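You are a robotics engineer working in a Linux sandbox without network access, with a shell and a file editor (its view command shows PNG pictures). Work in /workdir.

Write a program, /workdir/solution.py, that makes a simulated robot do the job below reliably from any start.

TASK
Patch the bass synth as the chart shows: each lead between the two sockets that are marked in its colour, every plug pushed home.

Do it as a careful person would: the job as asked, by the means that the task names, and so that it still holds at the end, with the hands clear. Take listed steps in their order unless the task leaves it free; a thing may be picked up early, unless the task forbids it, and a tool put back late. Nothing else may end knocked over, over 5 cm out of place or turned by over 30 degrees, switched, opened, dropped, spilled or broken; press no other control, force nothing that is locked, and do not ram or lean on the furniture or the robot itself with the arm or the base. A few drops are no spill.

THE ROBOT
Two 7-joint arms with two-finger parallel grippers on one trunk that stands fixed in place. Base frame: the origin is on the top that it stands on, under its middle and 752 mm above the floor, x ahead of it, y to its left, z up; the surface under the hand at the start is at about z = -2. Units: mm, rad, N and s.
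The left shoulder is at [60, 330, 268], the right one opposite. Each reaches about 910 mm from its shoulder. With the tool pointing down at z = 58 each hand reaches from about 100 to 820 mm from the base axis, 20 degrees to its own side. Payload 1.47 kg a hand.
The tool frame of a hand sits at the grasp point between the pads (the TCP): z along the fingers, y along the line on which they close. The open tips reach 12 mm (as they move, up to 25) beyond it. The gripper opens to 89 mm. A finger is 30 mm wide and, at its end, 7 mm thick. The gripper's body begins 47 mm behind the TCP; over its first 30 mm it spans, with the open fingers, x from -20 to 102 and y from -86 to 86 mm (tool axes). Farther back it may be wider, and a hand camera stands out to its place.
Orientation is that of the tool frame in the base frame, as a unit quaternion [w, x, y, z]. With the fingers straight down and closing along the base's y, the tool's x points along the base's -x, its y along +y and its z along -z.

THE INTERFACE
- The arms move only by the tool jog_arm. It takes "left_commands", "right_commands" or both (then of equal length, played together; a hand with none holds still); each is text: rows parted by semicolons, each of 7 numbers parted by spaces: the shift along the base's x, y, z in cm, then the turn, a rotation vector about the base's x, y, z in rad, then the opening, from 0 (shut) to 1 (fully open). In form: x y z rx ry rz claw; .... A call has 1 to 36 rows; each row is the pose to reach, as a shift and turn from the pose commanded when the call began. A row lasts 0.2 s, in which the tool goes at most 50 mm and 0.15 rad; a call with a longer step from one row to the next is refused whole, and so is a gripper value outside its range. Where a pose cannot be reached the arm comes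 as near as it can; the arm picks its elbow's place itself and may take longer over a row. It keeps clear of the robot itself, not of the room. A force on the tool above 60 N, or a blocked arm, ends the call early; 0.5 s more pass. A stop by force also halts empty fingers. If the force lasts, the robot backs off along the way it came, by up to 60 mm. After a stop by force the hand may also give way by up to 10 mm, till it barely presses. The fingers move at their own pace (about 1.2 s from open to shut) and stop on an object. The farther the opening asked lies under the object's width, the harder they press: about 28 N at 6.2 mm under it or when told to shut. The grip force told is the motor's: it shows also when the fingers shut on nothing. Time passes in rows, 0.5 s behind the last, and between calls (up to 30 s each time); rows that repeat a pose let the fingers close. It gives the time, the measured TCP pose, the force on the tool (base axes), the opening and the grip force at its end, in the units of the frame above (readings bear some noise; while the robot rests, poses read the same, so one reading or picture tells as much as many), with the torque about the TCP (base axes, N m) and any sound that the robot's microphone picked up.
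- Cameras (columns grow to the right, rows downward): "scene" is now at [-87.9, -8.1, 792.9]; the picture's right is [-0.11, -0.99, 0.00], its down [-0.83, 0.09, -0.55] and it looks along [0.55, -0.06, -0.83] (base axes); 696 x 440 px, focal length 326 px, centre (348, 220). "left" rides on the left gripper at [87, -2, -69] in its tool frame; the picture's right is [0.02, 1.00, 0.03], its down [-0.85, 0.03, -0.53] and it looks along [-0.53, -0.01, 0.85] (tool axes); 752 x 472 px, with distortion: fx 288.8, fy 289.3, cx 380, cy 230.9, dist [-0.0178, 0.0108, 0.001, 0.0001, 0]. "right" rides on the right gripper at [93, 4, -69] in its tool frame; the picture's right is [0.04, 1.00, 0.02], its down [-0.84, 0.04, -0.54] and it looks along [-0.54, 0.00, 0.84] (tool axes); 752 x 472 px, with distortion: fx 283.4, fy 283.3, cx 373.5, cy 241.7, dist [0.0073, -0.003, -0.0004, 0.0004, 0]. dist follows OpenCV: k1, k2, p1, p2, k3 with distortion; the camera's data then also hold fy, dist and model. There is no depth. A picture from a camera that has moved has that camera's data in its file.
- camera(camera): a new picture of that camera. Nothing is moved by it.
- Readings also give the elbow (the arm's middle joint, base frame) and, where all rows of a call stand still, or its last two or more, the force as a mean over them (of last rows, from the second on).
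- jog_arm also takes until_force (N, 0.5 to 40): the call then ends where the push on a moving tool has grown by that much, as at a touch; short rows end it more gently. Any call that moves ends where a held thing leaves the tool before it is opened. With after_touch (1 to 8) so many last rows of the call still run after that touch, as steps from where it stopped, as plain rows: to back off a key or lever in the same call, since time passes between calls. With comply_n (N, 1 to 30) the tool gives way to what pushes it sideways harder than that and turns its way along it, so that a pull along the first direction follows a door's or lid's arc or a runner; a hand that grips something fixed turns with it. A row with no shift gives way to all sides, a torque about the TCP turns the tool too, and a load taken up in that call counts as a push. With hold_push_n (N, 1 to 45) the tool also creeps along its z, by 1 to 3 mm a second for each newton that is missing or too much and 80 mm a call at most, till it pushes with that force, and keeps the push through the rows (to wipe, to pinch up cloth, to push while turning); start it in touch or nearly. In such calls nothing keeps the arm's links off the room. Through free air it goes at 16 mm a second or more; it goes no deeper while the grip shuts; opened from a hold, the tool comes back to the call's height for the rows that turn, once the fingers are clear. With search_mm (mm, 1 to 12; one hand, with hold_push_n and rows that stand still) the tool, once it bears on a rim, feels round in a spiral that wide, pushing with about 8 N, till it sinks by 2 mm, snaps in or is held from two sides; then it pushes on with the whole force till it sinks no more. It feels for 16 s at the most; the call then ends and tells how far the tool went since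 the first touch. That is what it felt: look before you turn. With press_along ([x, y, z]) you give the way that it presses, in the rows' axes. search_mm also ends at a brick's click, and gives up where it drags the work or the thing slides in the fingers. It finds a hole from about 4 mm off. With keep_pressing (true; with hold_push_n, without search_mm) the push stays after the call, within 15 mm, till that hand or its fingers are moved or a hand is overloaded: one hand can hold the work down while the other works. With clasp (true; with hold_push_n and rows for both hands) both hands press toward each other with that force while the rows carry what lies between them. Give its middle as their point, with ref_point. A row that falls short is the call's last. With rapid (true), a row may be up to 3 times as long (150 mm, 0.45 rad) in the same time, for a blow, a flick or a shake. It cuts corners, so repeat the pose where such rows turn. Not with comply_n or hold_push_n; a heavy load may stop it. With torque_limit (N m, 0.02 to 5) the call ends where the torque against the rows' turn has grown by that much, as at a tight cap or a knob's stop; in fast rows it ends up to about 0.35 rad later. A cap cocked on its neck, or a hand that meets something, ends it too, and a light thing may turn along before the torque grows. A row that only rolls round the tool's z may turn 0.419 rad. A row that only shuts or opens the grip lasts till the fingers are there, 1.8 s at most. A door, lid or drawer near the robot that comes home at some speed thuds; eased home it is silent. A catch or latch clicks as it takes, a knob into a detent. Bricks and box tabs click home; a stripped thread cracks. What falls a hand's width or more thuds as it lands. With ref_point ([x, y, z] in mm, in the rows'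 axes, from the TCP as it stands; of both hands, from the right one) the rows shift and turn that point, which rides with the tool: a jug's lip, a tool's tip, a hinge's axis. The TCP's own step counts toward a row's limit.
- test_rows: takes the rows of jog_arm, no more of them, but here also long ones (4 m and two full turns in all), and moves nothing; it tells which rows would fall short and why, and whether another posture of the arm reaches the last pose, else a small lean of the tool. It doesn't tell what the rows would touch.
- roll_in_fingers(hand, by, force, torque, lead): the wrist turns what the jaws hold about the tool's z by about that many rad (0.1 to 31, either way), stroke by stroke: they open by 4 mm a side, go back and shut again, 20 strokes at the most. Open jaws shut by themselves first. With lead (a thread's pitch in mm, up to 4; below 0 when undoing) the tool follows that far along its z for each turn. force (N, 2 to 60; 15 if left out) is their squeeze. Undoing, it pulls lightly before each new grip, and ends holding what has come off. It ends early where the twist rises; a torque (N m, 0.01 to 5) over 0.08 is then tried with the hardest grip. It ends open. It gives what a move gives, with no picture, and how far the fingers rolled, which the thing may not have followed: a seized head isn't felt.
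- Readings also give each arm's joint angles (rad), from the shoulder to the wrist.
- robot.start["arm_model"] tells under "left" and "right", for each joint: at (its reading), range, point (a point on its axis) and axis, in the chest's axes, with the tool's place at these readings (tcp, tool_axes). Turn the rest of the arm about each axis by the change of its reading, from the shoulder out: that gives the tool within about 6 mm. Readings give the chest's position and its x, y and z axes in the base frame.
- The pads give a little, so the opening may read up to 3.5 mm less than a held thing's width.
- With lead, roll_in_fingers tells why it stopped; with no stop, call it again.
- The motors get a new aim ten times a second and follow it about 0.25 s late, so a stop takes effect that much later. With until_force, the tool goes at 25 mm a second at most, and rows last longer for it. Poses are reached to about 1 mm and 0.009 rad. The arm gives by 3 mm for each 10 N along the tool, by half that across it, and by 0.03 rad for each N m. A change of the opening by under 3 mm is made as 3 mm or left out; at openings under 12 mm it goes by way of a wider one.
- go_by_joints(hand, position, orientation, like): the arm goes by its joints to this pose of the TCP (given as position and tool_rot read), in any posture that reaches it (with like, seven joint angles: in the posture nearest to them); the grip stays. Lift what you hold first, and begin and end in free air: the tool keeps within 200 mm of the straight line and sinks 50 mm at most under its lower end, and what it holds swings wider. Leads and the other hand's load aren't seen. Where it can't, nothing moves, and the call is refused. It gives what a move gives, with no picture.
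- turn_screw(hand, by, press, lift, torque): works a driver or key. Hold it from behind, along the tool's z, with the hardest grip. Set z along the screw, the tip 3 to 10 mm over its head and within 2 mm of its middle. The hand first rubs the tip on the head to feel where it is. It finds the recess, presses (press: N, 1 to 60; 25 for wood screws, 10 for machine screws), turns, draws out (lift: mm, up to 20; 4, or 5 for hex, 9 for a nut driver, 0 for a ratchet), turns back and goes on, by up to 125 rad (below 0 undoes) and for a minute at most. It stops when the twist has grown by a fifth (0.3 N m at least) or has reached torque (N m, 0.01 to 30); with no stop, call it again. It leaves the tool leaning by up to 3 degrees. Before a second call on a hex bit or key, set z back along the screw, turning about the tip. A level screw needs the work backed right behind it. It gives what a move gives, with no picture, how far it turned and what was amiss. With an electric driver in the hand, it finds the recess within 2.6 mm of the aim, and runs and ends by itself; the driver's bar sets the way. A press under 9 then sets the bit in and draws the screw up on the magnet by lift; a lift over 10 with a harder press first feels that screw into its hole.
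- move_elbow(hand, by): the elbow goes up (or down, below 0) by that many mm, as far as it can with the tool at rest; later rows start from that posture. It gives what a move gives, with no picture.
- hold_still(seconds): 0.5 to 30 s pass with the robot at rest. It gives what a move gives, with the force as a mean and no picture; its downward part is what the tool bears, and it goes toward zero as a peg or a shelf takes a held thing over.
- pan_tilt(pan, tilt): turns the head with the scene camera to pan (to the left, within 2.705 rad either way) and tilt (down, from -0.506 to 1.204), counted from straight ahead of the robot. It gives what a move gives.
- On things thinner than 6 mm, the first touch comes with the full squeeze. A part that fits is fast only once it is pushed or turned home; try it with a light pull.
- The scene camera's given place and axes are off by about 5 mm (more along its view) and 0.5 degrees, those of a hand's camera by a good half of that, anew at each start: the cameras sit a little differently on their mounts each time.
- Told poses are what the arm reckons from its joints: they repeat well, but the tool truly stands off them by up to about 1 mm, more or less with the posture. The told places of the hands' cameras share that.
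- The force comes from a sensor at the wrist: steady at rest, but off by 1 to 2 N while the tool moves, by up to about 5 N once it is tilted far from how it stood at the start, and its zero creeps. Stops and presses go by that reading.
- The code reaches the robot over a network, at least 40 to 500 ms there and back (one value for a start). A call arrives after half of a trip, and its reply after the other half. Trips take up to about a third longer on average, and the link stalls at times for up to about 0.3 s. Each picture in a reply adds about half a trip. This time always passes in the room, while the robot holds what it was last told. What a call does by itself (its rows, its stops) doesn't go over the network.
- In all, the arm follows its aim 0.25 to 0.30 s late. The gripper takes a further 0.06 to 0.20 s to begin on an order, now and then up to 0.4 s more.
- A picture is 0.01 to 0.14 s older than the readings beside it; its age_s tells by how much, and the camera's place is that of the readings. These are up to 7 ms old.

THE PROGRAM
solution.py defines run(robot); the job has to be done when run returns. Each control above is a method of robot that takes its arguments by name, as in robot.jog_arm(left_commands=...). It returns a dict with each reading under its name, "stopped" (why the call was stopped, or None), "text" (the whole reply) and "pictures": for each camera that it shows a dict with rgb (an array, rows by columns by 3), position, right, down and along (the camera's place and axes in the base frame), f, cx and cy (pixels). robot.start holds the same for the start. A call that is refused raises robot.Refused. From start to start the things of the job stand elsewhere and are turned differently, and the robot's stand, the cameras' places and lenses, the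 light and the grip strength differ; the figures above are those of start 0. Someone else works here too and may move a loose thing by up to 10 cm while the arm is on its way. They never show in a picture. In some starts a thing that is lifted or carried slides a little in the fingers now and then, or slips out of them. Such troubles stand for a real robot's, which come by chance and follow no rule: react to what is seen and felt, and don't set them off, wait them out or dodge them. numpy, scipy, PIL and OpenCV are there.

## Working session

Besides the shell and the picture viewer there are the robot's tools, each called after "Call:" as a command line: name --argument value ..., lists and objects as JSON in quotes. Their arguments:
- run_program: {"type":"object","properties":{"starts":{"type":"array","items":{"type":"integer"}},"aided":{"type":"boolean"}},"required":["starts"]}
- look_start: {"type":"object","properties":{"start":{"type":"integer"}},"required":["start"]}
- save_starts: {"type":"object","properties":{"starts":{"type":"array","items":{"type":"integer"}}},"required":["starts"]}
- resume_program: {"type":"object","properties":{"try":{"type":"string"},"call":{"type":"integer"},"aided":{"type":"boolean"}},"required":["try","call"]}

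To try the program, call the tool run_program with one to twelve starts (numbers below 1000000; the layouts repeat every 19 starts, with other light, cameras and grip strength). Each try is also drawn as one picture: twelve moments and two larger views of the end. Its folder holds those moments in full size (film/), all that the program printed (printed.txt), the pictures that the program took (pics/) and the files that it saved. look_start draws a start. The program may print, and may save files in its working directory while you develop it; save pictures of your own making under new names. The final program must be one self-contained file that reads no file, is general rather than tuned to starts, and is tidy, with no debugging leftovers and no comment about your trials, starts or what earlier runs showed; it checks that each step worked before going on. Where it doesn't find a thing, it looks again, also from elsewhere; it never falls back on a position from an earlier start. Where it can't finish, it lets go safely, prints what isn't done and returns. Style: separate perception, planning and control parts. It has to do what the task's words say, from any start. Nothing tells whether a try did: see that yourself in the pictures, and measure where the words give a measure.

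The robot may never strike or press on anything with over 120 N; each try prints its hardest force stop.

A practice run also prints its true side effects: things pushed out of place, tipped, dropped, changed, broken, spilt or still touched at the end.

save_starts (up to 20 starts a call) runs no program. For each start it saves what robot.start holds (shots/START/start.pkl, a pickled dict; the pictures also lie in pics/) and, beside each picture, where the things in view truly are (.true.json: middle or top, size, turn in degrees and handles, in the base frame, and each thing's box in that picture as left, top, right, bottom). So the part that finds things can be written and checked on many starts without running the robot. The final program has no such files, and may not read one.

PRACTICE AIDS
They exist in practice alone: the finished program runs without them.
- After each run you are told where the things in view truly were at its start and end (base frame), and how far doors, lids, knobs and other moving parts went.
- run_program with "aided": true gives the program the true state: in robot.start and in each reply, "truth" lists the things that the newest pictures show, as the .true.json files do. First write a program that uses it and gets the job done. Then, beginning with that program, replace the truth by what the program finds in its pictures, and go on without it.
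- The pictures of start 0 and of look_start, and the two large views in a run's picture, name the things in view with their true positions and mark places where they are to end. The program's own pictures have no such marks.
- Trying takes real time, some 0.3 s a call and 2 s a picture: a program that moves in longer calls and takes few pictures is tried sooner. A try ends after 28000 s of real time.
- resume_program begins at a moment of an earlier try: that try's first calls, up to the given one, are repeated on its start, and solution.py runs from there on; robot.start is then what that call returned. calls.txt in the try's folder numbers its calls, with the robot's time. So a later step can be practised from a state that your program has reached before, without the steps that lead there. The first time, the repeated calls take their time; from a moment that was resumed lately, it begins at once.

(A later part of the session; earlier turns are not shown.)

```bash
cd /workdir && cat src/00_head.py src/13_plugs.py src/50_hand.py
```

```text
"""Patch the bass synth as its chart shows.

The hands first survey the panel and read the chart.  For each lead, one hand
then picks up a plug and lifts it until the other plug hangs free.  The second
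hand takes that one out of the air, feels it into its socket and pushes it home;
the first hand does the same with its own.  A last look checks all the plugs.

Units are mm, N and degrees, except for joint angles (rad).
"""
import itertools
from collections import Counter
from contextlib import suppress
from dataclasses import dataclass, field, replace

import cv2
import numpy as np
from scipy import ndimage
from scipy.linalg import block_diag
from scipy.optimize import least_squares, linear_sum_assignment
from scipy.spatial import cKDTree
from scipy.spatial.distance import cdist
from scipy.spatial.transform import Rotation

SIDES = {"left": 1, "right": -1}
HUES = {"red": 2, "orange": 24, "yellow": 46, "green": 141, "blue": 215, "purple": 270}

# Proportions of the synth and its leads at scale 1; the scale is measured.
# Panel coordinates start amid the sockets: v toward the front, u along the rows.
SOCKETS = list(itertools.product(range(2), range(7)))
SOCKET_VU = np.array([[58.0 * (row - 0.5), 40.0 * (col - 3)] for row, col in SOCKETS])
KNOB_VU = np.array([[-107.0, 55.0 * k] for k in range(-2, 3)])
RING_RADIUS, KNOB_RADIUS, KNOB_HEIGHT = 9.0, 13.0, 22.0
CASE_BACK, CASE_FRONT, CASE_HALF, CASE_HEIGHT = -152.0, 70.0, 162.0, 62.0
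CHEEK_WIDTH, CHEEK_RISE = 12.0, 4.0
PIN, BARREL, SLEEVE, BARREL_RADIUS = 30.0, 28.0, 12.0, 7.0
CORD, DETENT = 375.0, 12.0

FULL_OPENING = 89.0
FINGER_HALF = 15.0


class Setback(Exception):
    """A step did not work; the job goes on from what is seen next."""

    weight = 1


class NotFound(Setback):
    """A search of the whole table was in vain."""

    weight = 6


# ------------------------------------------------------------------ geometry

X, Y, Z = np.eye(3)


def norm(v):
    return np.linalg.norm(v, axis=-1)


def unit(v):
    v = np.asarray(v, float)
    return v / np.maximum(norm(v), 1e-9)[..., None]


def turn(axis, degrees):
    return Rotation.from_rotvec(unit(axis) * np.radians(degrees)).as_matrix()


def rotvec(matrix):
    return Rotation.from_matrix(matrix).as_rotvec()


def heading(degrees):
    angle = np.radians(degrees)
    return np.stack([np.cos(angle), np.sin(angle), 0 * angle], -1)


def azimuth(v):
    return np.degrees(np.arctan2(v[..., 1], v[..., 0]))


def wrap(degrees):
    return (degrees + 180) % 360 - 180


def ramp(value, low, high):
    return np.clip((value - low) / (high - low), 0, 1)


def attitude(facing, tilt):
    """Tool axes with the camera's side toward `facing` and the fingers swung that way by `tilt`."""
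    return turn(Z, facing - 180) @ turn(Y, tilt) @ np.diag([-1.0, 1.0, -1.0])


@dataclass
class Pose:
    p: np.ndarray
    R: np.ndarray

    def shifted(self, by):
        return Pose(self.p + by, self.R)

    def swivelled(self, degrees):
        return Pose(self.p, turn(Z, degrees) @ self.R)

    def to_base(self, points):
        return points @ self.R.T + self.p

    def to_local(self, points):
        return (points - self.p) @ self.R

    def toward(self, other, share):
        step = Rotation.from_rotvec(rotvec(other.R @ self.R.T) * share).as_matrix()
        return Pose(self.p + (other.p - self.p) * share, step @ self.R)


@dataclass
class Plug:
    """The middle of a plug's barrel and the direction of its pin."""
    centre: np.ndarray
    axis: np.ndarray
    quality: float = 0.0

    def to_base(self, pose):
        return Plug(pose.to_base(self.centre), pose.R @ self.axis, self.quality)

    def to_local(self, pose):
        return Plug(pose.to_local(self.centre), self.axis @ pose.R, self.quality)


@dataclass
class Synth:
    origin: np.ndarray
    yaw: float
    scale: float

    @property
    def frame(self):
        return Pose(self.origin, turn(Z, self.yaw))

    def point(self, vu, height=0.0):
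        vu = np.asarray(vu, float)
        local = np.concatenate([vu, np.full(vu.shape[:-1] + (1,), height)], -1)
        return self.frame.to_base(local * self.scale)

    def socket(self, name):
        return self.point(SOCKET_VU[SOCKETS.index(name)])

    def upright(self, name, gap):
        """A plug over the named socket, with that gap under its barrel."""
        return Plug(self.socket(name) + (gap + self.scale * BARREL / 2) * Z, -Z)

    def outside(self, points):
        """Level distance from the case's outline, negative within it."""
        local = self.frame.to_local(points)
        dv = abs(local[..., 0] - self.scale * (CASE_FRONT + CASE_BACK) / 2)
        dv = dv - self.scale * (CASE_FRONT - CASE_BACK) / 2
        return corner_distance(dv, abs(local[..., 1]) - self.scale * CASE_HALF)

    def hides(self, points, eye):
        """Whether the case stands between the points and the eye."""
        top = self.origin[2] + CHEEK_RISE * self.scale
        share = np.clip((top - points[..., 2:]) / (eye[2] - points[..., 2:]), 0, 1)
        crossed = [self.outside(points + part * share * (eye - points)) < 0 for part in (0.5, 1)]
        return (points[..., 2] < self.origin[2]) & (crossed[0] | crossed[1])


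def corner_distance(a, b):
    """Signed distance from the region where two distances, square to each other, are negative."""
    return np.hypot(np.maximum(a, 0), np.maximum(b, 0)) + np.minimum(np.maximum(a, b), 0)


def fingertip(opening):
    """How far the fingers reach beyond the TCP."""
    return 24.5 - 12.5 * (max(opening - 20, 0) / 69) ** 2


def hand_parts(opening):
    """The hand as convex blocks, each between two rectangles (x0, x1, y0, y1, z) of the tool frame."""
    half, tip = opening / 2, fingertip(opening)
    blocks = []
    for s in (1, -1):
        blocks += [
            [(-15, 15, s * half, s * (half + 7), tip), (-15, 15, s * half, s * (half + 7), tip - 40)],
            [(-9, 9, s * half, s * (half + 13), tip - 8), (-15, 15, s * half, s * (half + 14), tip - 40)],
            [(-15, 15, s * (half + 3), s * (half + 19), tip - 40), (-15, 15, s * 12, s * (half + 19), -47)],
            [(-7, 7, s * (half + 8), s * (half + 19), tip - 44), (-7, 7, s * 30, s * (66 + half / 2.2), -45)],
            [(-7, 7, s * 30, s * (66 + half / 2.2), -45), (-7, 7, s * 30, s * (52 + half / 1.3), -72)]]
    blocks += [
        [(-29, 29, -54, 54, -47), (-40, 40, -52, 52, -160)],
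        [(-39, 39, -39, 55, -160), (-39, 39, -39, 55, -200)],
        [(-60, -30, -16, 16, -83), (-60, -30, -16, 16, -123)],
        [(92, 104, -17, 17, -64), (74, 117, -17, 17, -84)],
        [(74, 117, -17, 17, -84), (30, 45, -6, 6, -130)]]
    return [np.array([[[[x, y, z] for x in (x0, x1)] for y in (y0, y1)] for x0, x1, y0, y1, z in block], float)
            for block in blocks]


# Points of a plug's coloured outline from the middle of its barrel: along, across, the edge's taper there, and the
# weights for a free plug and for a gripped one, whose sides are mirrored in the pads.
PLUG_SIDES = np.array([(t, s * r, *rest) for s in (1, -1) for t, r, *rest in (
    (11, 7, 0, 1, 0), (6, 7, 0, 1, 0), (0, 7, 0, 1, 0), (-5, 7, 0, 1, 0), (-10, 7, 0, 1, 0), (-14.3, 6.15, 1, 1, 0),
    (-15.1, 5.35, 2, 1, 2), (-18.5, 4.15, 0, 0.8, 0.5), (-21, 3.8, 0, 0.8, 0.5), (-24, 3.35, 0, 0.8, 0.5),
    (-25.9, 2.7, 9, 0, 2))])
PLUG_END = np.array([(14, s * r, *rest) for s in (1, -1) for r, *rest in ((5.5, 1.3, 0), (4, 1.3, 1), (1.5, 1.3, 2))])


def outline_match(view, layer, centres, axes, scale, reach, gripped):
    """From 0 to 1: how well the layer has edges along the outlines of plugs so placed."""
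    centres, axes = centres[:, None], axes[:, None]
    sight = unit(centres + scale * BARREL / 2 * axes - view.camera.p)
    slant = (sight * axes).sum(-1, keepdims=True)
    across, ahead = unit(np.cross(axes, sight)), unit(axes - slant * sight)
    t, r, taper, *side_weights = PLUG_SIDES.T[..., None]
    sides, side_normals = t * axes + r * across, unit(np.sign(r) * across - taper * ahead)
    t, r, *end_weights = PLUG_END.T[..., None]
    bulge = -np.sign(slant) * unit(sight - slant * axes) * np.sqrt(BARREL_RADIUS ** 2 - r ** 2)
    points = centres + scale * np.concatenate([sides, t * axes + r * across + bulge], 1)
    reach = reach * np.maximum(1, 1.15 * view.depth(centres) / view.focal[0])[..., None]
    normals = reach * np.concatenate([side_normals, np.sign(t) * ahead], 1)
    contrast = view.sample(layer, points - normals) - view.sample(layer, points + normals)
    end_on = ramp(abs(slant).ravel(), 0.85, 1)
    return np.average(contrast, 1, np.r_[side_weights[gripped], end_weights[gripped]].ravel()) * (1 - 0.4 * end_on)


def slanting(yaw, rise):
    return heading(yaw) * np.cos(np.radians(rise)) + Z * np.sin(np.radians(rise))


def square_to(axis):
    """Two directions square to the axis and to each other."""
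    return np.linalg.svd(axis[None])[2][1:]


class PlugFinder:
    """Finds plugs of one colour by fitting their outline to one or more pictures.

    A placing is a plug's centre and axis in one row.
    """

    def __init__(self, views, colour, world, gripped=False):
        self.views, self.colour, self.world, self.gripped = views, colour, world, gripped
        self.radius = BARREL_RADIUS * world.scale
        self.layers = [cv2.GaussianBlur(view.cover(colour), (0, 0), 0.8) for view in views]

    def lying(self):
        """The plugs that lie about, the clearest first."""
        plugs = []
        for view in self.views:
            for pixel in self._thick_spots(view):
                if all(norm(view.pixel(plug.centre) - pixel) > 16 * view.focal[0] / view.depth(plug.centre)
                       for plug in plugs):
                    plug = self._settle(self._along_ray(view, pixel))
                    if plug.quality > 0.6 and self.world.distance(plug.centre) > 0.6 * self.radius:
                        plugs.append(plug)
        for plug in plugs:
            plug.quality -= 0.15 * (self._seen(plug.centre[None]).sum() < 2)
        plugs.sort(key=lambda plug: -plug.quality)
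        return [plug for k, plug in enumerate(plugs) if all(norm(plug.centre - p.centre) > 11 for p in plugs[:k])]

    def again(self, plug):
        """A lying plug seen from nearer by."""
        axes = [turn(Z, yaw) @ plug.axis for yaw in range(-24, 25, 8)]
        plug = self._best(level_grid(plug.centre, 8, 2).reshape(-1, 3), axes)
        return self._polish(plug, [X, Y], [0.06 * np.cross(Z, plug.axis)])

    def hanging(self, around):
        """A plug that hangs on its cord near that point, or higher if the cord is not straight."""
        points = (level_grid(around, 100, 2.5)[..., None, :] + np.arange(-60, 121, 2.5)[:, None] * Z).reshape(-1, 3)
        for view in self.views:
            size = view.sample(self._thickness(view), points) * view.depth(points) / view.focal[0] / self.radius
            points = points[(0.6 < size) & (size < 1.6)]
        axes = [-Z] + [slanting(yaw, -76) for yaw in range(0, 360, 60)]
        plug = self._best(np.vstack([around, points[::1 + len(points) // 3000]]), axes)
        return self._polish(plug, np.eye(3), 0.08 * square_to(plug.axis))

    def shifted(self, plug, directions, spans):
        """A plug that can only have shifted along the directions, by up to the spans."""
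        shifts = np.array(list(itertools.product(*[np.arange(-span, span + 0.1) for span in spans])))
        return self._polish(self._best(plug.centre + shifts @ directions, [plug.axis]), 0.4 * np.array(directions))

    def ranged(self, plug):
        """A plug close before the camera; its size in the picture tells how far away it is."""
        sight = unit(plug.centre - self.views[0].camera.p)
        across = unit(np.cross(plug.axis, sight))
        plug = self.shifted(plug, [plug.axis, across], [12, 3])
        fits = [self._polish(Plug(plug.centre + farther * sight, plug.axis), [0.5 * plug.axis, 0.3 * across, sight])
                for farther in range(-12, 13, 4)]
        return max(fits, key=lambda fit: self._sharp_score(np.r_[fit.centre, fit.axis][None]))

    def finger_room(self, plug):
        """The opening with which the fingers meet the least cord beside a lying plug, and how much that is.

        Another lead also counts where it would lie between the fingers: it would be lifted along.
        """
        def covered(layers, offsets):
            sides = np.outer([1, -1], offsets).reshape(-1, 1, 1) * heading(azimuth(plug.axis) + 90)
            points = plug.centre - 3 * Z + sides + np.arange(-20, 7, 2)[:, None] * plug.axis
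            shares = np.min([view.sample(layer, points) for view, layer in zip(self.views, layers)], 0)
            return shares.mean() * len(offsets) / 11

        leads, others = ([view.any_lead(but) for view in self.views] for but in (None, self.colour))
        choices = [(drawback + covered(leads, opening / 2 + np.arange(-1, 10))
                    + 2 * covered(others, np.arange(self.radius + 2, opening / 2)), opening)
                   for opening, drawback in ((28, 0), (22, 0.02), (36, 0.03), (44, 0.06))]
        return min(choices)[::-1]

    def _seen(self, points):
        return np.array([(view.sample(view.open, points) > 0.5) & ~self.world.synth.hides(points, view.camera.p)
                         for view in self.views])

    def _score(self, placings, reach):
        centres, axes = placings[:, :3], unit(placings[:, 3:])
        seen = self._seen(centres)
        matches = [outline_match(view, layer, centres, axes, self.world.scale, reach, self.gripped)
                   for view, layer in zip(self.views, self.layers)]
        afloat = centres[:, 2] > self.world.floor(centres) + self.radius + 5
        return (matches * seen).sum(0) / np.maximum(seen.sum(0), 1 + afloat * (len(self.views) > 1))

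    def _sharp_score(self, placings):
        return self._score(placings, 1.9) + self._score(placings, 0.7)

    def _best(self, centres, axes, slides=(0,)):
        placings = np.concatenate([np.c_[centres + slide * axis, np.tile(axis, (len(centres), 1))]
                                   for axis in axes for slide in slides])
        scores = [self._score(part, 2.6) for part in np.array_split(placings, 1 + len(placings) // 2000)]
        return Plug(*np.split(placings[np.concatenate(scores).argmax()], 2))

    def _polish(self, plug, shifts, swings=np.zeros((0, 3))):
        """The best fit that steps of the centre and of the axis along the given vectors lead to."""
        start, steps = np.r_[plug.centre, plug.axis], block_diag(shifts, swings)
        counts, _ = climb(lambda x: self._sharp_score(start + x @ steps), np.zeros(len(steps)), np.ones(len(steps)), 5)
        best = start + counts @ steps
        return Plug(best[:3], unit(best[3:]), self._score(best[None], 1.9)[0])

    def _settle(self, plug):
        """The best fit near this plug; it is taken to lie flat unless another placing fits clearly better."""
        if self._seen(plug.centre[None]).sum() > 1:
            plug = self._polish(plug, np.diag([1.5, 1.5, 2.5]), 0.14 * square_to(plug.axis))
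< truncated lines 343-422 >
...ld.centre * [1, 0, 1], unit(held.axis * [1, 0, 1]))
        self.misses[arm] = 0

    def pinch(self, arm):
        arm.grip(0)
        if abs(arm.width - self.barrel) > 2.2:
            self.let_go(arm)
            raise Setback("the fingers did not close on the plug alone")

    def let_go(self, arm):
        arm.held = None
        arm.grip(max(arm.width, self.barrel) + self.LOOSE_GRIP)

    def check_seat(self, arm, view):
        """See whether the plug has slid along its axis in the fingers."""
        plug = arm.held.to_base(arm.pose)
        seen = self.finder(view, gripped=True).shifted(plug, [plug.axis, arm.pose.R[:, 1]], [12, 3])
        if seen.quality > 0.7:
            arm.held = seen.to_local(arm.pose)

    def pick_up(self, arm, courses):
        """Take a lying plug; if it is hemmed in, every other try runs the fingers up along its cord to part the way."""
        arm.grip(56)
        course = arm.travel(courses)
        grasp = course.detail
        self.tried.append(grasp.pose)
        if not arm.ease(course.poses[1]):
            raise Setback("something is in the way above the plug")
        finder = self.finder(arm.look())
        plug = finder.again(grasp.plug)
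        if plug.quality < 0.62 or norm(plug.centre - grasp.plug.centre) > 10:
            raise Setback("the plug is not where it was seen")
        grasp = replace(grasp, plug=plug)
        opening, clutter = finder.finger_room(plug)
        on_cord = grasp.pose.shifted(-self.RUN_UP * plug.axis)
        if clutter > 0.1 and len(self.tried) % 2 == 0 and self.world.room(on_cord.shifted(3 * Z)) > 1:
            self.come_down(arm, on_cord, grasp.away, 9)
            arm.grip(self.barrel + 5)
            arm.ease(arm.pose.shifted(self.RUN_UP * plug.axis), step=3)
            plug = self.finder(arm.look()).shifted(plug, [plug.axis, arm.pose.R[:, 1]], [12, 3])
        else:
            self.come_down(arm, grasp.pose, grasp.away, opening)
        self.close_on(arm, plug.to_local(arm.pose))
        self.tried.pop()
        arm.ease(arm.pose.shifted(15 * grasp.away), course.poses[0])

    @staticmethod
    def come_down(arm, pose, away, opening):
        """Lower the fingers to the pose, until they just clear what is under them."""
        arm.grip(opening)
        if arm.move(pose.shifted(30 * away), pose.shifted(15 * away), step=8):
            if not arm.move(pose.shifted(-5 * away), step=1.2, until_force=3):
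                arm.move(arm.pose.shifted(0.8 * away))

    def set_down(self, arm):
        """Lay the lead on the table so that the plug in hand can be taken up anew.

        From afar, the other plug is first landed beside the synth: over the table's edge it would pull the lead off.
        """
        arm.other.park()
        landing = self.world.synth.point([-70, 320 * arm.sign], -CASE_HEIGHT)
        if afar := norm(arm.pose.p - landing) > CORD:
            self.dangle(arm, landing + 290 * Z)
        *_, above, down = arm.travel(arm.planner.set_downs(arm.held, arm.pose, landing if afar else None)).poses
        if not arm.ease(above, down) and arm.pose.p[2] > down.p[2] + 40:
            arm.ease(above)
            raise Setback("the lead could not be laid down")
        self.let_go(arm)
        self.world.loose[self.colour] = down.p[None]
        arm.ease(arm.pose.shifted(60 * Z))

    def dangle(self, arm, spot):
        """Lift the lead by the plug in hand until its other plug hangs at the spot."""
        course = arm.travel(arm.planner.dangles(arm.held, arm.pose, spot, self.misses[arm] - 1))
        self.world.loose.pop(self.colour, None)
        if not arm.ease(course.poses[1]):
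            raise Setback("the lead could not be carried over the synth")

    def hand_over(self, holder, socket):
        """The holder lets the lead's free plug hang, and the other hand takes it out of the air."""
        catcher = holder.other
        spot = catching_spot(self.world.synth, socket, catcher.sign, self.misses[holder])
        self.misses[holder] += 1
        catcher.park()
        self.dangle(holder, spot)
        self.world.hanging = spot
        try:
            catcher.grip(FULL_OPENING)
            poses = catcher.travel(catcher.planner.catches(spot, socket)).poses
            for held in CATCH_SEATS:
                if self.catch(catcher, self.watch(catcher, poses[:2], spot), held, azimuth(behind(poses[2]))):
                    self.check_seat(holder, holder.look())
                    return
                catcher.move(catcher.pose.shifted(50 * behind(catcher.pose)), poses[0], opening=FULL_OPENING)
            raise Setback("the hanging plug could not be caught")
        finally:
            if not catcher.held:
                catcher.park()
            self.world.hanging = None

    def watch(self, arm, viewpoints, spot):
        """The hanging plug, once it is seen to be at rest."""
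        view, last = arm.look(), Plug(spot, -Z)
        for k in range(1, 14):
            arm.move(viewpoints[k % 2])
            earlier, view = view, arm.look()
            plug = self.finder(earlier, view).hanging(spot)
            if min(plug.quality, last.quality) > 0.7 and norm(plug.centre - last.centre) < 2 + k / 4:
                return plug
            last = plug
        raise Setback("no plug hangs under the hand")

    def catch(self, arm, plug, held, facing):
        """Close the fingers on a hanging plug; true if it then sits well in them."""
        arm.move(hand_round(plug, held, facing).shifted(45 * heading(facing)), opening=50)
        for _ in range(3):
            arm.move(hand_round(plug, held, facing), step=8, rest=3)
            plug = self.finder(arm.look()).ranged(plug)
            if plug.quality < 0.7:
                return False
            if norm(plug.to_local(arm.pose).centre - held.centre) < 5:
                break
        with suppress(Setback):
            self.close_on(arm, plug.to_local(arm.pose))
            plug = self.finder(arm.look(), gripped=True).ranged(arm.held.to_base(arm.pose))
            if plug.quality > 0.7:
                arm.held = plug.to_local(arm.pose)
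            if norm(arm.held.centre - held.centre) < 9 and depth_of(arm.held) > 3:
                return True
        self.let_go(arm)
        return False

    def hand_back(self, catcher):
        """With a plug in each hand: let the lower one hang from the other hand again."""
        holder, height = catcher.other, self.world.synth.origin[2] + 270 - catcher.pose.p[2]
        catcher.ease(catcher.pose.shifted(max(height, 0) * Z), escorted=True)
        above = catcher.pose.p + 0.92 * CORD * self.world.scale * Z - 70 * behind(catcher.pose)
        holder.ease(Pose(above, holder.pose.R))
        self.let_go(catcher)
        catcher.ease(catcher.pose.shifted(90 * behind(catcher.pose) + 40 * Z), opening=FULL_OPENING)

    def insert(self, arm, socket):
        """Feel the plug in hand into the socket, as far as it goes lightly, and let it stand there."""
        world = self.world
        self.misses[arm] += 1
        facing = self.bring_over(arm, socket)
        view = arm.look()
        self.check_seat(arm, view)
        self.check_synth(arm, view)
        standing = hand_on(world.synth.upright(socket, DETENT), arm.held, facing)
        touching = standing.shifted((PIN * world.scale - DETENT) * Z)
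        if not arm.ease(way_to(standing)[1], touching.shifted(8 * Z), escorted=True):
            raise Setback("something is in the way above the socket")
        self.feel_for_hole(arm, touching)
        if not self.sink(arm, world.synth.socket(socket), standing.p[2] + 1):
            arm.press(touching.p[2] + 5, 12, 6)
            raise Setback("the plug jams")
        world.filled.add(socket)
        self.misses[arm.other] = self.misses[socket] = 0
        self.snapped.discard(socket)
        if arm.snapped:
            self.snapped.add(socket)
        arm.jog(arm.pose)
        self.let_go(arm)
        return facing

    def bring_over(self, arm, socket):
        """Carry the plug in hand to above its socket; gives the way that the hand faces there."""
        other, tether = arm.other, self.world.tether(socket)
        if not other.held:
            other.park()
        courses = arm.planner.insertions(arm.held, socket)
        if other.held and courses:
            tether = arm.pose.p, CORD
            best = min(courses, key=lambda course: Planner.effort(course, [arm.q, course.first], tether))
            path = np.array([pose.p for pose in [arm.pose] + best.poses])
            other.travel(other.planner.escorts(other.held, other.pose, path, best.detail, self.misses[arm] - 1), tether)
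        elif arm.held.to_base(arm.pose).axis[2] > -0.8:
            with suppress(Setback):
                arm.travel(arm.planner.crossings(arm.held, arm.pose, socket), tether)
        return arm.travel(courses, tether, escorted=True).detail

    def feel_for_hole(self, arm, touching):
        """Tap the pin on the panel until it sinks."""
        axes, misses, surface = np.array([behind(touching), touching.R[:, 1], -Z]), np.zeros((0, 3)), 1.0
        for _ in range(self.TAPS):
            arm.move(touching.shifted(np.r_[likely_hole(misses), surface - 4] @ axes), step=4, rest=2)
            arm.tare()
            if arm.press(touching.p[2] - surface - 4, 3.5, 2):
                return
            misses = np.vstack([misses, axes @ (arm.pose.p - touching.p)])
            surface = min(np.median(misses[:, 2]), 1)
            arm.jog(arm.pose.shifted(max(misses[-1, 2] - surface + 3, 3) * Z), step=4)
        raise Setback("the plug did not find its hole")

    @staticmethod
    def sink(arm, mouth, height):
        """Press a pin that has found its hole down to about that height; where it jams, swing it as it is urged."""
        for _ in range(6):
            if arm.pose.p[2] <= height or arm.press(height, 15, 4) or arm.pose.p[2] < height + 3:
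                break
            across, urge = arm.pose.R[:, 1], arm.moment + np.cross(arm.pose.p - mouth, arm.force) / 1000
            swing = turn(across, 2.5 * np.sign(urge @ across))
            arm.jog(Pose(arm.aim.p + (swing - np.eye(3)) @ (arm.pose.p - mouth), swing @ arm.aim.R))
        return arm.snapped or arm.pose.p[2] < height + 7

    def abandon(self, arm, socket):
        """Bring a plug that won't go in down to the panel and leave it there."""
        down = arm.travel(arm.planner.insertions(CATCH_SEAT, socket), self.world.tether(socket)).poses
        arm.ease(down[1], down[2].shifted(25 * Z + 15 * behind(down[2])))
        self.let_go(arm)
        self.back_out(arm)

    def gap_under(self, view, socket, quality=0.55):
        """How far the plug in the socket stands above home; infinite if it doesn't show that well."""
        plug = self.finder(view).shifted(self.world.synth.upright(socket, 9), [Z, view.camera.R[:, 0]], [13, 3])
        return plug.centre[2] - self.world.synth.upright(socket, 0).centre[2] if plug.quality > quality else np.inf

    def reach_round(self, arm, socket):
        """Bring the open fingers round a standing plug from its side, under its arching cord."""
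        arm.rise()
        arm.grip(FULL_OPENING)
        facing = arm.travel(arm.planner.reaches(socket)).detail
        self.check_synth(arm, arm.look())
        arm.grip(self.barrel + self.LOOSE_GRIP + 2)
        held = arm.planner.push_seat(arm.q, socket, facing)
        around = hand_on(self.world.synth.upright(socket, DETENT), held, facing)
        if not (arm.ease(around.shifted(20 * behind(around))) and arm.move(around, step=3, until_force=6)):
            raise Setback("something is in the way of the plug")
        return facing

    def take_hold(self, arm, socket, facing):
        """With the open fingers round a standing plug: grip it squarely; gives the gap under it."""
        synth, held = self.world.synth, arm.planner.push_seat(arm.q, socket, facing)
        arm.move(hand_on(synth.upright(socket, DETENT), held, facing), step=4)
        seen = self.gap_under(arm.look(), socket)
        gap = seen if np.isfinite(seen) else DETENT * (socket not in self.snapped)
        if abs(gap - DETENT) > 2.5:
            arm.move(hand_on(synth.upright(socket, gap), held, facing), step=4)
        arm.tare()
        arm.grip(0)
        if np.isinf(seen) and arm.width < 6:
            self.world.vacate(socket)
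        self.pinch(arm)
        return gap

    def push_home(self, arm, socket, facing):
        """With the open fingers round a standing plug: push it straight down until it snaps in.

        If it doesn't, the barrel may have slid in the fingers; they then push on its shoulder.
        """
        self.misses[socket] += 1
        for on_shoulder in (False, True):
            gap = self.take_hold(arm, socket, facing)
            if on_shoulder:
                self.let_go(arm)
                arm.move(arm.pose.shifted(self.SHOULDER * Z), step=5)
                arm.grip(0)
            try:
                arm.press(arm.pose.p[2] - gap - 3 - 5 * on_shoulder, 50 if on_shoulder else 32, 3.5)
                if arm.snapped:
                    self.snapped.add(socket)
                    arm.press(arm.pose.p[2] - 3, 19, 3.5)
            finally:
                arm.jog(arm.pose, step=8, rest=1)
                self.let_go(arm)
            if socket in self.snapped or on_shoulder and self.gap_under(arm.look(), socket, 0.93) < 1.3:
                self.world.home.add(socket)
                self.misses[socket] = 0
                return
        raise Setback("the plug is not home yet")

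    def pull_out(self, arm, socket):
        """Take a plug out of its socket again, while the other hand holds the synth down."""
        helper = arm.other
        helper.park()
        gap = self.take_hold(arm, socket, self.reach_round(arm, socket))
        held = self.world.synth.upright(socket, gap).to_local(arm.pose)
        try:
            helper.grip(0)
            down = helper.travel(helper.planner.hold_downs(socket)).poses[1]
            if not helper.ease(down.shifted(10 * Z)):
                raise Setback("something is in the way above the panel")
            helper.tare()
            helper.press(down.p[2] - 20, 30, 3)
            free = arm.press(arm.pose.p[2] + DETENT + 10 - gap, 45, 3.5)
        except Setback:
            free = False
        helper.jog(helper.pose.shifted(10 * Z), step=6)
        if free:
            self.close_on(arm, held)
            self.world.vacate(socket)
        else:
            arm.jog(arm.pose, step=8)
            self.let_go(arm)
        helper.rise(-helper.pose.R[:, 2])
        helper.park()
        if not (free and arm.ease(arm.pose.shifted(160 * Z))):
            raise Setback("the plug could not be pulled out")

    def back_out(self, arm):
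        """Draw the open fingers off a plug and up out of the cords."""
        arm.ease(arm.pose.shifted(20 * behind(arm.pose) + 8 * Z))
        arm.rise(-arm.pose.R[:, 2])
```

```bash
cd /workdir && cat src/60_job.py src/30_arm.py; cat exp/dbg.py; wc -l src/*
```

```text
class Lead:
    """Gets one lead into its sockets, choosing each step by where its two plugs are."""

    SETBACKS = 12
    # Where a lead is looked for, in panel coordinates.
    PLACES = [(v, side * u) for v, u in ((-70, 290), (-170, 420), (-50, 60), (20, 400), (-260, 280))
              for side in (1, -1)]

    def __init__(self, arms, world, panel, colour):
        self.arms, self.world, self.colour = arms, world, colour
        self.sockets, self.last_seen = world.chart.patch[colour], world.synth.origin
        self.steps = Handling(world, panel, colour)

    @property
    def done(self):
        return self.world.home.issuperset(self.sockets)

    def patch(self):
        setbacks = 0
        for _ in range(5 * self.SETBACKS):
            if self.done or setbacks >= self.SETBACKS:
                break
            try:
                self.next_step()
            except Setback as setback:
                print(f"{self.colour} lead: {setback}")
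                setbacks += setback.weight
                self.withdraw()
        self.empty_hands()

    def holders(self):
        """The arms that hold a plug, the lower one first."""
        return sorted((arm for arm in self.arms if arm.held), key=lambda arm: arm.pose.p[2])

    def empty_sockets(self):
        return [socket for socket in self.sockets if socket not in self.world.filled]

    def next_step(self):
        world, steps, holders, empty = self.world, self.steps, self.holders(), self.empty_sockets()
        filled = sorted(world.filled.intersection(self.sockets), key=lambda socket: socket in world.home)
        tries = 3 if len(holders) == 1 else 2
        if not empty and steps.misses[filled[0]] < 2:
            arm = self.arm_for(filled[0])
            arm.other.park()
            steps.push_home(arm, filled[0], steps.reach_round(arm, filled[0]))
            steps.back_out(arm)
        elif holders and (steps.misses[holders[0]] >= tries or not all(can_insert(arm.held) for arm in holders)):
            self.free_hand(holders[0])
        elif holders and len(holders) == len(empty):
            socket = self.first_of(empty, holders[0])
            steps.push_home(holders[0], socket, steps.insert(holders[0], socket))
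            steps.back_out(holders[0])
        elif holders:
            steps.hand_over(holders[0], self.first_of(empty, holders[0].other))
        elif filled:
            steps.pull_out(self.arm_for(filled[0]), filled[0])
        else:
            steps.pick_up(*self.find_loose_plug())

    @staticmethod
    def first_of(sockets, catcher):
        """The socket for the caught plug: the cord is twisted least if that is to the front and to the far side."""
        return max(sockets, key=lambda socket: socket[0] - 1.2 * catcher.sign * socket[1])

    def arm_for(self, socket):
        """The arm on whose side of the panel the socket is."""
        return max(self.arms, key=lambda arm: arm.sign * (socket[1] - 3 + self.world.synth.origin[1] / 1000))

    def free_hand(self, arm):
        """Give up the hold on a plug without dropping the lead."""
        if arm.other.held:
            self.steps.hand_back(arm)
        elif len(self.empty_sockets()) == 1:
            self.steps.abandon(arm, *self.empty_sockets())
        else:
            self.steps.set_down(arm)

    def empty_hands(self):
        for arm in self.holders():
            with suppress(Setback):
                self.free_hand(arm)
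            if arm.held:
                arm.held = None
                arm.ease(arm.pose.shifted((self.world.floor(arm.pose.p) + 30 - arm.pose.p[2]) * Z))
                self.steps.let_go(arm)

    def find_loose_plug(self):
        """Look over one place after another until a plug shows that can be taken; gives the arm and its courses."""
        if len(self.world.loose.get(self.colour, [])):
            self.last_seen = np.median(self.world.loose[self.colour], 0)
        places = self.world.synth.point(self.PLACES, -CASE_HEIGHT)
        for place in sorted(places, key=lambda place: norm(place - self.last_seen)):
            arm = max(self.arms, key=lambda arm: arm.sign * place[1])
            arm.other.park()
            arm.rise()
            arm.grip(FULL_OPENING)
            views = []
            for shift in np.outer([1, -1], [30, 45 * arm.sign, 0]):
                with suppress(Setback):
                    facings = arm.sign * np.array([0, -25, 25, 60, -60])
                    arm.travel(arm.planner.viewpoints(place + shift, [340, 380, 440], facings, [20, 10]))
                    views.append(arm.look())
            if views:
                self.steps.follow_synth(*views)
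                finder = self.steps.finder(*views)
                plugs = [plug for plug in finder.lying() if arm.sign * plug.centre[1] > -120][:2]
                plugs = [plug for plug in plugs if plug.quality > max(0.6, plugs[0].quality - 0.2)]
                clutters = [finder.finger_room(plug)[1] for plug in plugs]
                if courses := arm.planner.grasps(plugs, clutters, self.steps.tried):
                    self.last_seen = place
                    return arm, courses
        raise NotFound("no plug shows that a hand can take")

    def withdraw(self):
        """After a setback, bring the hands up out of the things."""
        for arm in sorted(self.arms, key=lambda arm: arm.pose.p[2]):
            with suppress(Setback):
                arm.rise()


def patching_order(patch):
    """The colours so that plugs stand in the way of few sockets still to be filled; front sockets come first."""
    order = []

    def rank(colour):
        waiting = {socket for other in patch if other != colour and other not in order for socket in patch[other]}
        hindered = sum((1, col) in waiting for row, col in patch[colour] if row == 0)
        return hindered, -sum(row for row, _ in patch[colour]), min(patch[colour])

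    while len(order) < len(patch):
        order.append(min((colour for colour in patch if colour not in order), key=rank))
    return order


def inspect(arms, world, leads):
    """Look at the patch from several sides; a plug that is seen to have left its place no longer counts as home."""
    views = []
    for arm, facing in itertools.product(arms, (-170, 110, 60)):
        with suppress(Setback):
            arm.other.park()
            arm.rise()
            arm.grip(FULL_OPENING)
            facings = arm.sign * (facing + np.array([0, -15, 15]))
            arm.travel(arm.planner.viewpoints(world.synth.origin + 20 * Z, [300, 330, 360], facings, [-20, -10]))
            views.append(arm.look())
    if len(views) > 2 and leads[0].steps.follow_synth(*views):
        for lead in leads:
            for socket in lead.sockets:
                bare = sum(shows_bare(view, world.synth, socket) for view in views)
                if bare and bare > sum(lead.steps.gap_under(view, socket) < 8 for view in views):
                    world.home.discard(socket)


def patch_synth(robot, arms, world):
    """Do the job; gives the colours of the leads that are not done."""
    panel = Survey(robot, arms, world).run()
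    leads = [Lead(arms, world, panel, colour) for colour in patching_order(world.chart.patch)]
    for _ in range(3):
        if not all(lead.done for lead in leads):
            for lead in leads:
                lead.patch()
            inspect(arms, world, leads)
    return [lead.colour for lead in leads if not lead.done]


def run(robot):
    world = World(table=0.0)
    arms = both_arms(robot, world)
    try:
        missing = patch_synth(robot, arms, world)
        print(f"Not patched: {', '.join(missing)}." if missing else "All leads are patched.")
    except Setback as setback:
        print(f"The synth is not patched: {setback}.")
    for arm in arms:
        with suppress(Setback):
            arm.park()


# ------------------------------------------------------------------- control

class Arm:
    """Moves one arm and takes its pictures.

    `aim` is the pose last commanded, `held` the plug in the fingers, in the tool's frame;
    `force` and `moment` have come to act on the tool since the last tare; `snapped` tells if a snap was heard since.
    """

    TUG = 4.0

    def __init__(self, robot, side, world):
        self.robot, self.side, self.sign = robot, side, SIDES[side]
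        chest = Pose(np.array(robot.start["chest position"]), np.array(robot.start["chest axes"]).T)
        self.kinematics = Kinematics(robot.start["arm_model"][side], chest)
        self.planner = PlugPlanner(side, self.kinematics, world)
        self.calibration, self.idle, self.snapped, self.text = Calibration(), np.zeros(6), False, ""
        self._note(robot.start)
        self.aim, self.opening, self.held, self.parked = self.pose, FULL_OPENING, None, False

    @property
    def other(self):
        return self.planner.other_arm

    def _note(self, reply):
        w, x, y, z = reply[f"{self.side}_tool_rot"]
        self.pose = Pose(np.array(reply[f"{self.side}_position"]), Rotation.from_quat([x, y, z, w]).as_matrix())
        self.q = np.array(reply[f"{self.side}_joint angles"])
        self.load = np.r_[reply[f"{self.side}_force"], reply[f"{self.side}_moment"]]
        self.force, self.moment = np.split(self.load - self.idle, 2)
        self.width = reply[f"{self.side}_gripper_width"]

    def tare(self):
        self.idle, self.force, self.moment, self.snapped = self.load, np.zeros(3), np.zeros(3), False

    def _call(self, control, **arguments):
        """Use one of the robot's controls; true if it ran to its end."""
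        try:
            reply = control(**arguments)
        except self.robot.Refused as refusal:
            self.text = str(refusal)
            return False
        self.text = reply["text"]
        self.snapped |= "snap" in self.text
        for arm in (self, self.other):
            arm._note(reply)
        for arm in (self, self.other):
            if arm.held and arm.width < 9:
                arm.held, self.aim, self.other.aim = None, self.pose, self.other.pose
                raise Setback("a plug slipped out of the fingers")
        return not (reply["stopped"] or "out of reach" in self.text)

    def _rows(self, poses):
        rows = [[*(pose.p - self.aim.p) / 10, *rotvec(pose.R @ self.aim.R.T), self.opening / FULL_OPENING]
                for pose in poses]
        return "; ".join(" ".join(f"{value:.5f}" for value in row) for row in rows)

    def distance(self, points):
        """How far the points are from this arm and its hand, less a margin."""
        links = cdist(points.reshape(-1, 3), self.kinematics.links(self.q[None])[0]) - Kinematics.LINK_RADII
        hand = cKDTree(self.pose.to_base(HAND_OUTLINE)).query(points, distance_upper_bound=200)[0]
        return np.minimum(links.min(1).reshape(hand.shape), hand) - 15

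    def look(self):
        picture = self.robot.camera(camera=self.side)["pictures"][self.side]
        view = View(picture, self.side, self.pose, self.width)
        view.calibrate(self.calibration)
        if self.planner.world.chart:
            view.overlook(self.planner.world.chart.drawing)
        return view

    def jog(self, *poses, opening=None, step=30.0, rest=0, escorted=False, **how):
        """Go straight through the poses and stay for `rest` rows; true if nothing cut the move short.

        If escorted, and the other hand holds the same lead, that one shifts along.
        """
        if opening is not None:
            self.opening = opening
        path, self.parked = [], False
        for start, end in zip((self.aim,) + poses, poses or (self.aim,)):
            count = int(max(norm(end.p - start.p) / step, norm(rotvec(end.R @ start.R.T)) / 0.11)) + 1
            path += [start.toward(end, (k + 1) / count) for k in range(count)]
        path += path[-1:] * rest
        for first in range(0, len(path), 36):
            parts = {self: path[first:first + 36]}
            if escorted and self.held and self.other.held:
                parts[self.other] = [self.other.aim.shifted(pose.p - self.aim.p) for pose in parts[self]]
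            commands = {f"{arm.side}_commands": arm._rows(part) for arm, part in parts.items()}
            done = self._call(self.robot.jog_arm, **commands, **how)
            for arm, part in parts.items():
                arm.aim = part[-1] if done else arm.pose
            if not done:
                return False
        return True

    def move(self, *poses, **how):
        """Like jog, from free air: what the arm stands off its aim is made up for."""
        self.aim = self.pose
        return self.jog(*poses, **how)

    def ease(self, *poses, **how):
        """Like move, but slowly, and stopping at a touch or at the tug of a cord."""
        return self.move(*poses, until_force=self.TUG, **how)

    def press(self, height, force, stride):
        """Go straight down or up with up to that force, giving way sideways; true if the height or a snap ends it."""
        way, snapped = np.sign(height - self.pose.p[2]), self.snapped
        for _ in range(25):
            before, step = self.pose.p[2], min(stride, 0.5 * (force + way * self.force[2]))
            freely = self.jog(self.aim.shifted(0.3 * self.force * [1, 1, 0] + way * step * Z), rest=1)
            if way * (self.pose.p[2] - height) > 0 or self.snapped != snapped:
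                return True
            if not freely or abs(self.pose.p[2] - before) < 0.15 and -way * self.force[2] > 0.75 * force:
                break
        return False

    def grip(self, opening):
        if opening != self.opening:
            self.jog(opening=opening)

    def rise(self, direction=Z):
        """Draw the hand out of the cords; one that has caught on it is slipped off sideways."""
        for attempt in range(10):
            clear = self.planner.world.clear_of_cords(self.pose, direction)
            if norm(clear.p - self.pose.p) < 15 or self.ease(clear, escorted=True):
                return
            slack = self.pose.shifted(-8 * direction)
            self.ease(slack, escorted=True)
            self.ease(slack.shifted(-40 * turn(Z, 110 * attempt) @ behind(slack)), escorted=True)
        raise Setback(f"the {self.side} hand is caught in the cords")

    def swing(self, q, pose):
        """Go by the joints to the pose in that posture; false if the robot can't."""
        x, y, z, w = Rotation.from_matrix(pose.R).as_quat().tolist()
        done = self._call(self.robot.go_by_joints, hand=self.side, position=pose.p.tolist(),
                          orientation=[w, x, y, z], like=q.tolist())
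        self.aim, self.parked = self.pose, False
        return done

    def glide(self, q, pose, escorted=False):
        """Like swing, but gently enough for a lead in the fingers."""
        start = self.pose
        if self.ease(*self.kinematics.poses(np.linspace(self.q, q, 4)[1:-1]), pose, escorted=escorted):
            if abs(q - self.q).max() > 0.3:
                self.swing(q, pose)
            return True
        if "out of reach" in self.text:
            return False
        self.ease(start.toward(self.pose, max(1 - 30 / (1 + norm(start.p - self.pose.p)), 0)), escorted=escorted)
        raise Setback("the lead has caught on something")

    def travel(self, courses, tether=None, **how):
        """Go to the beginning of the best of the courses that can be reached, and return that one."""
        if not self.held:
            self.rise()
        go, strides = (self.glide, np.full(7, 0.8)) if self.held else (self.swing, np.r_[np.full(6, 0.95), 7])
        for _ in range(4):
            course, way = self.planner.best_way(self.q, courses, tether)
            if course is None:
                break
            stops = np.concatenate([np.linspace(a, b, 2 + int(max(abs(b - a) / strides)))[1:]
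                                    for a, b in zip(way, way[1:])])
            poses = self.kinematics.poses(stops)[:-1] + course.poses[:1]
            if all(go(q, pose, **how) for q, pose in zip(stops, poses)):
                return course
            courses = [other for other in courses if other is not course]
        raise Setback(f"the {self.side} arm found no way")

    def park(self):
        """Draw the arm back to its own side, as far out as there is room."""
        if not self.parked:
            places = (480, 400, 320) if self.planner.world.chart else (280,)
            self.travel(self.planner.courses([
                ([Pose(np.array([320.0, out * self.sign, 340.0]), attitude(facing, 0))], -out / 300, None)
                for out in places for facing in range(0, 360, 60)]))
            self.parked = True


def both_arms(robot, world):
    left, right = (Arm(robot, side, world) for side in SIDES)
    left.planner.other_arm, right.planner.other_arm = right, left
    return [left, right]


# ---- development instrumentation (not part of the final program)
import pickle, time, sys, traceback
np.set_printoptions(suppress=True, precision=1, linewidth=200)
LOG = open("log.txt", "w")
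_print = print
def log(*a):
    _print(*a, file=LOG, flush=True)
def print(*a):
    (log if ' lead: ' in str(a[0]) else _print)(*a)
CALLS = [0]; LIB = run.__code__.co_firstlineno + 14
class Spy:
    def __init__(s, robot):
        s._r = robot; s.start = robot.start; s.Refused = robot.Refused
    def __getattr__(s, name):
        def call(**k):
            CALLS[0] += 1
            who = '<'.join([f.name for f in traceback.extract_stack()[-2:-8:-1] if f.name not in ('jog', 'move', 'ease', '_call', '<genexpr>', 'after', 'plug_in', 'wrapped', 'next_step', 'patch', 'run') and f.lineno < LIB][:3])
            how = {a: b for a, b in k.items() if a not in ('left_commands', 'right_commands', 'hand', 'position', 'orientation', 'like', 'press_along')}
            try:
                r = getattr(s._r, name)(**k)
            except s.Refused as e:
                log(f'#{CALLS[0]}', who, 'REFUSED', e, np.array(k.get('position', [])), np.round(k.get('like', []), 2).tolist()); raise
            side = k.get('hand') or next((a[:-9] for a in k if a.endswith('_commands')), 'right'); oth = 'left' if side == 'right' else 'right'
            Spy.time = r.get('time_s', getattr(Spy, 'time', 0))
            if name != 'camera':
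                extra = [l.replace("; the commanded pose now lies on the row's line, as far along as the tool got", '').replace('the force on the tool changed by as much as was asked', 'FORCE')[:170] for l in r['text'].split('\n') if not l.startswith(('left_', 'right_', 'chest', 'head', 'time_s', 'left joints', 'right joints', 'truth', 'stops so far'))]
                q = np.array(r[side + '_joint angles'])
                log(f'#{CALLS[0]}', r['time_s'], side[0], who, r[side + '_position'], 'F', r[side + '_force'], 'w', r[side + '_gripper_width'], *(('q', q) if 'travel' in who else ()), *(('M', r[side + '_moment']) if 'rise' in who or 'sink' in who or r['stopped'] else ()), *(('other', r[oth + '_position'], r[oth + '_force']) if oth + '_commands' in k or norm(np.array(r[oth + '_force'])) > 2.5 else ()),
                    'dq %.2f' % abs(q - k['like']).max() if 'like' in k else '', how or '', extra or '')
            else:
                Spy.last = r
            return r
        return call
_look = Arm.look
def look(self):
    v = _look(self); w = self.planner.world
    who = [f.name for f in traceback.extract_stack()[:-1] if f.name[0] != '<'][-1]
    v.name = f'v{CALLS[0]:04d}_{who}'
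    pickle.dump(dict(pic=Spy.last['pictures'][self.side], side=self.side, tool=(self.pose.p, self.pose.R), width=self.width, seat=self.calibration.seat, gains=self.calibration.gains, hues=self.calibration.hues,
                     synth=w.synth and (w.synth.origin, w.synth.yaw, w.synth.scale), table=w.table, filled=set(w.filled), time=Spy.time, q=self.q, held=self.held and (self.held.centre, self.held.axis),
                     chart=w.chart and (w.chart.frame.p, w.chart.frame.R, w.chart.pitch, w.chart.patch), truth=Spy.last.get('truth')), open(v.name + '.pkl', 'wb'))
    log('   pic', v.name, Spy.time)
    return v
Arm.look = look
def show(x):
    if isinstance(x, Plug): return 'Plug(%s %s q%.2f)' % (x.centre, np.round(x.axis, 2).tolist(), x.quality)
    if isinstance(x, Synth): return 'Synth(%s %.1f)' % (x.origin, x.yaw)
    if isinstance(x, Grasp): return 'Grasp(%s lean %.0f roll %d)' % (show(x.plug), np.degrees(np.arctan2(x.held.axis[2], x.held.axis[0])), x.roll)
    if isinstance(x, Course): return 'Course(cost %.1f %s q %s z %s)' % (x.cost, show(x.detail), x.first, x.poses[0].R[:, 2])
    if isinstance(x, (list, tuple)): return '[' + ' '.join(map(show, x)) + ']' if len(x) < 5 else f'<{len(x)}>'
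    if isinstance(x, (float, np.floating)): return '%.2f' % x
    if isinstance(x, (View, Pose)) or callable(x): return ''
    if isinstance(x, Arm): return x.side
    return str(x)
def trace(cls, name, args=False):
    f = getattr(cls, name, None)
    if f is None: return
    def wrapped(self, *a, **k):
        try: r = f(self, *a, **k)
        except Setback as e:
            log('   !!', name, e)
            if name == 'next_step': scene(self.arms[0].robot, 'setback')
            raise
        if name != 'next_step': log('   >', name, *(map(show, a) if args else ()), '=', show(r))
        return r
    setattr(cls, name, wrapped)
for n in ('lying', 'again', 'hanging'): trace(PlugFinder, n, n == 'hanging')
_shifted = PlugFinder.shifted
def shifted(self, plug, d, sp):
    r = _shifted(self, plug, d, sp); log('   > shifted', np.array(d) @ (r.centre - plug.centre), 'q%.2f' % r.quality); return r
PlugFinder.shifted = shifted
trace(PanelPrint, 'locate'); trace(Arm, 'travel'); trace(Handling, 'gap_under', True); trace(Lead, 'next_step')
_patch = Lead.patch
def patch(self):
    log('=====', self.colour); return _patch(self)
Lead.patch = patch
def scene(robot, tag):
    r = robot.camera(camera='scene'); cv2.imwrite(f'v{CALLS[0]:04d}_{tag}_scene.png', np.array(r['pictures']['scene']['rgb'], np.uint8)[..., ::-1])
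_ease = Arm.ease
def ease(self, *a, **k):
    ok = _ease(self, *a, **k)
    if not ok:
        text = self.text
        for a in (self, self.other):
            if not a.parked: a.look()
        scene(self.robot, 'ease'); self.text = text
    return ok
Arm.ease = ease
_run = run
def run(robot):
    t = time.time()
    try: _run(Spy(robot))
    except Exception: log(traceback.format_exc()); print(traceback.format_exc()[-400:])
    print('real %.0f s, cpu %.0f s, %d MB' % (time.time() - t, time.process_time(), __import__('resource').getrusage(0).ru_maxrss // 1024))
   199 src/00_head.py
   135 src/10_view.py
   197 src/11_panel.py
   102 src/12_chart.py
   176 src/13_plugs.py
   281 src/20_kin.py
   246 src/21_plan.py
   184 src/30_arm.py
    88 src/40_survey.py
   350 src/50_hand.py
   178 src/60_job.py
  2136 total
```

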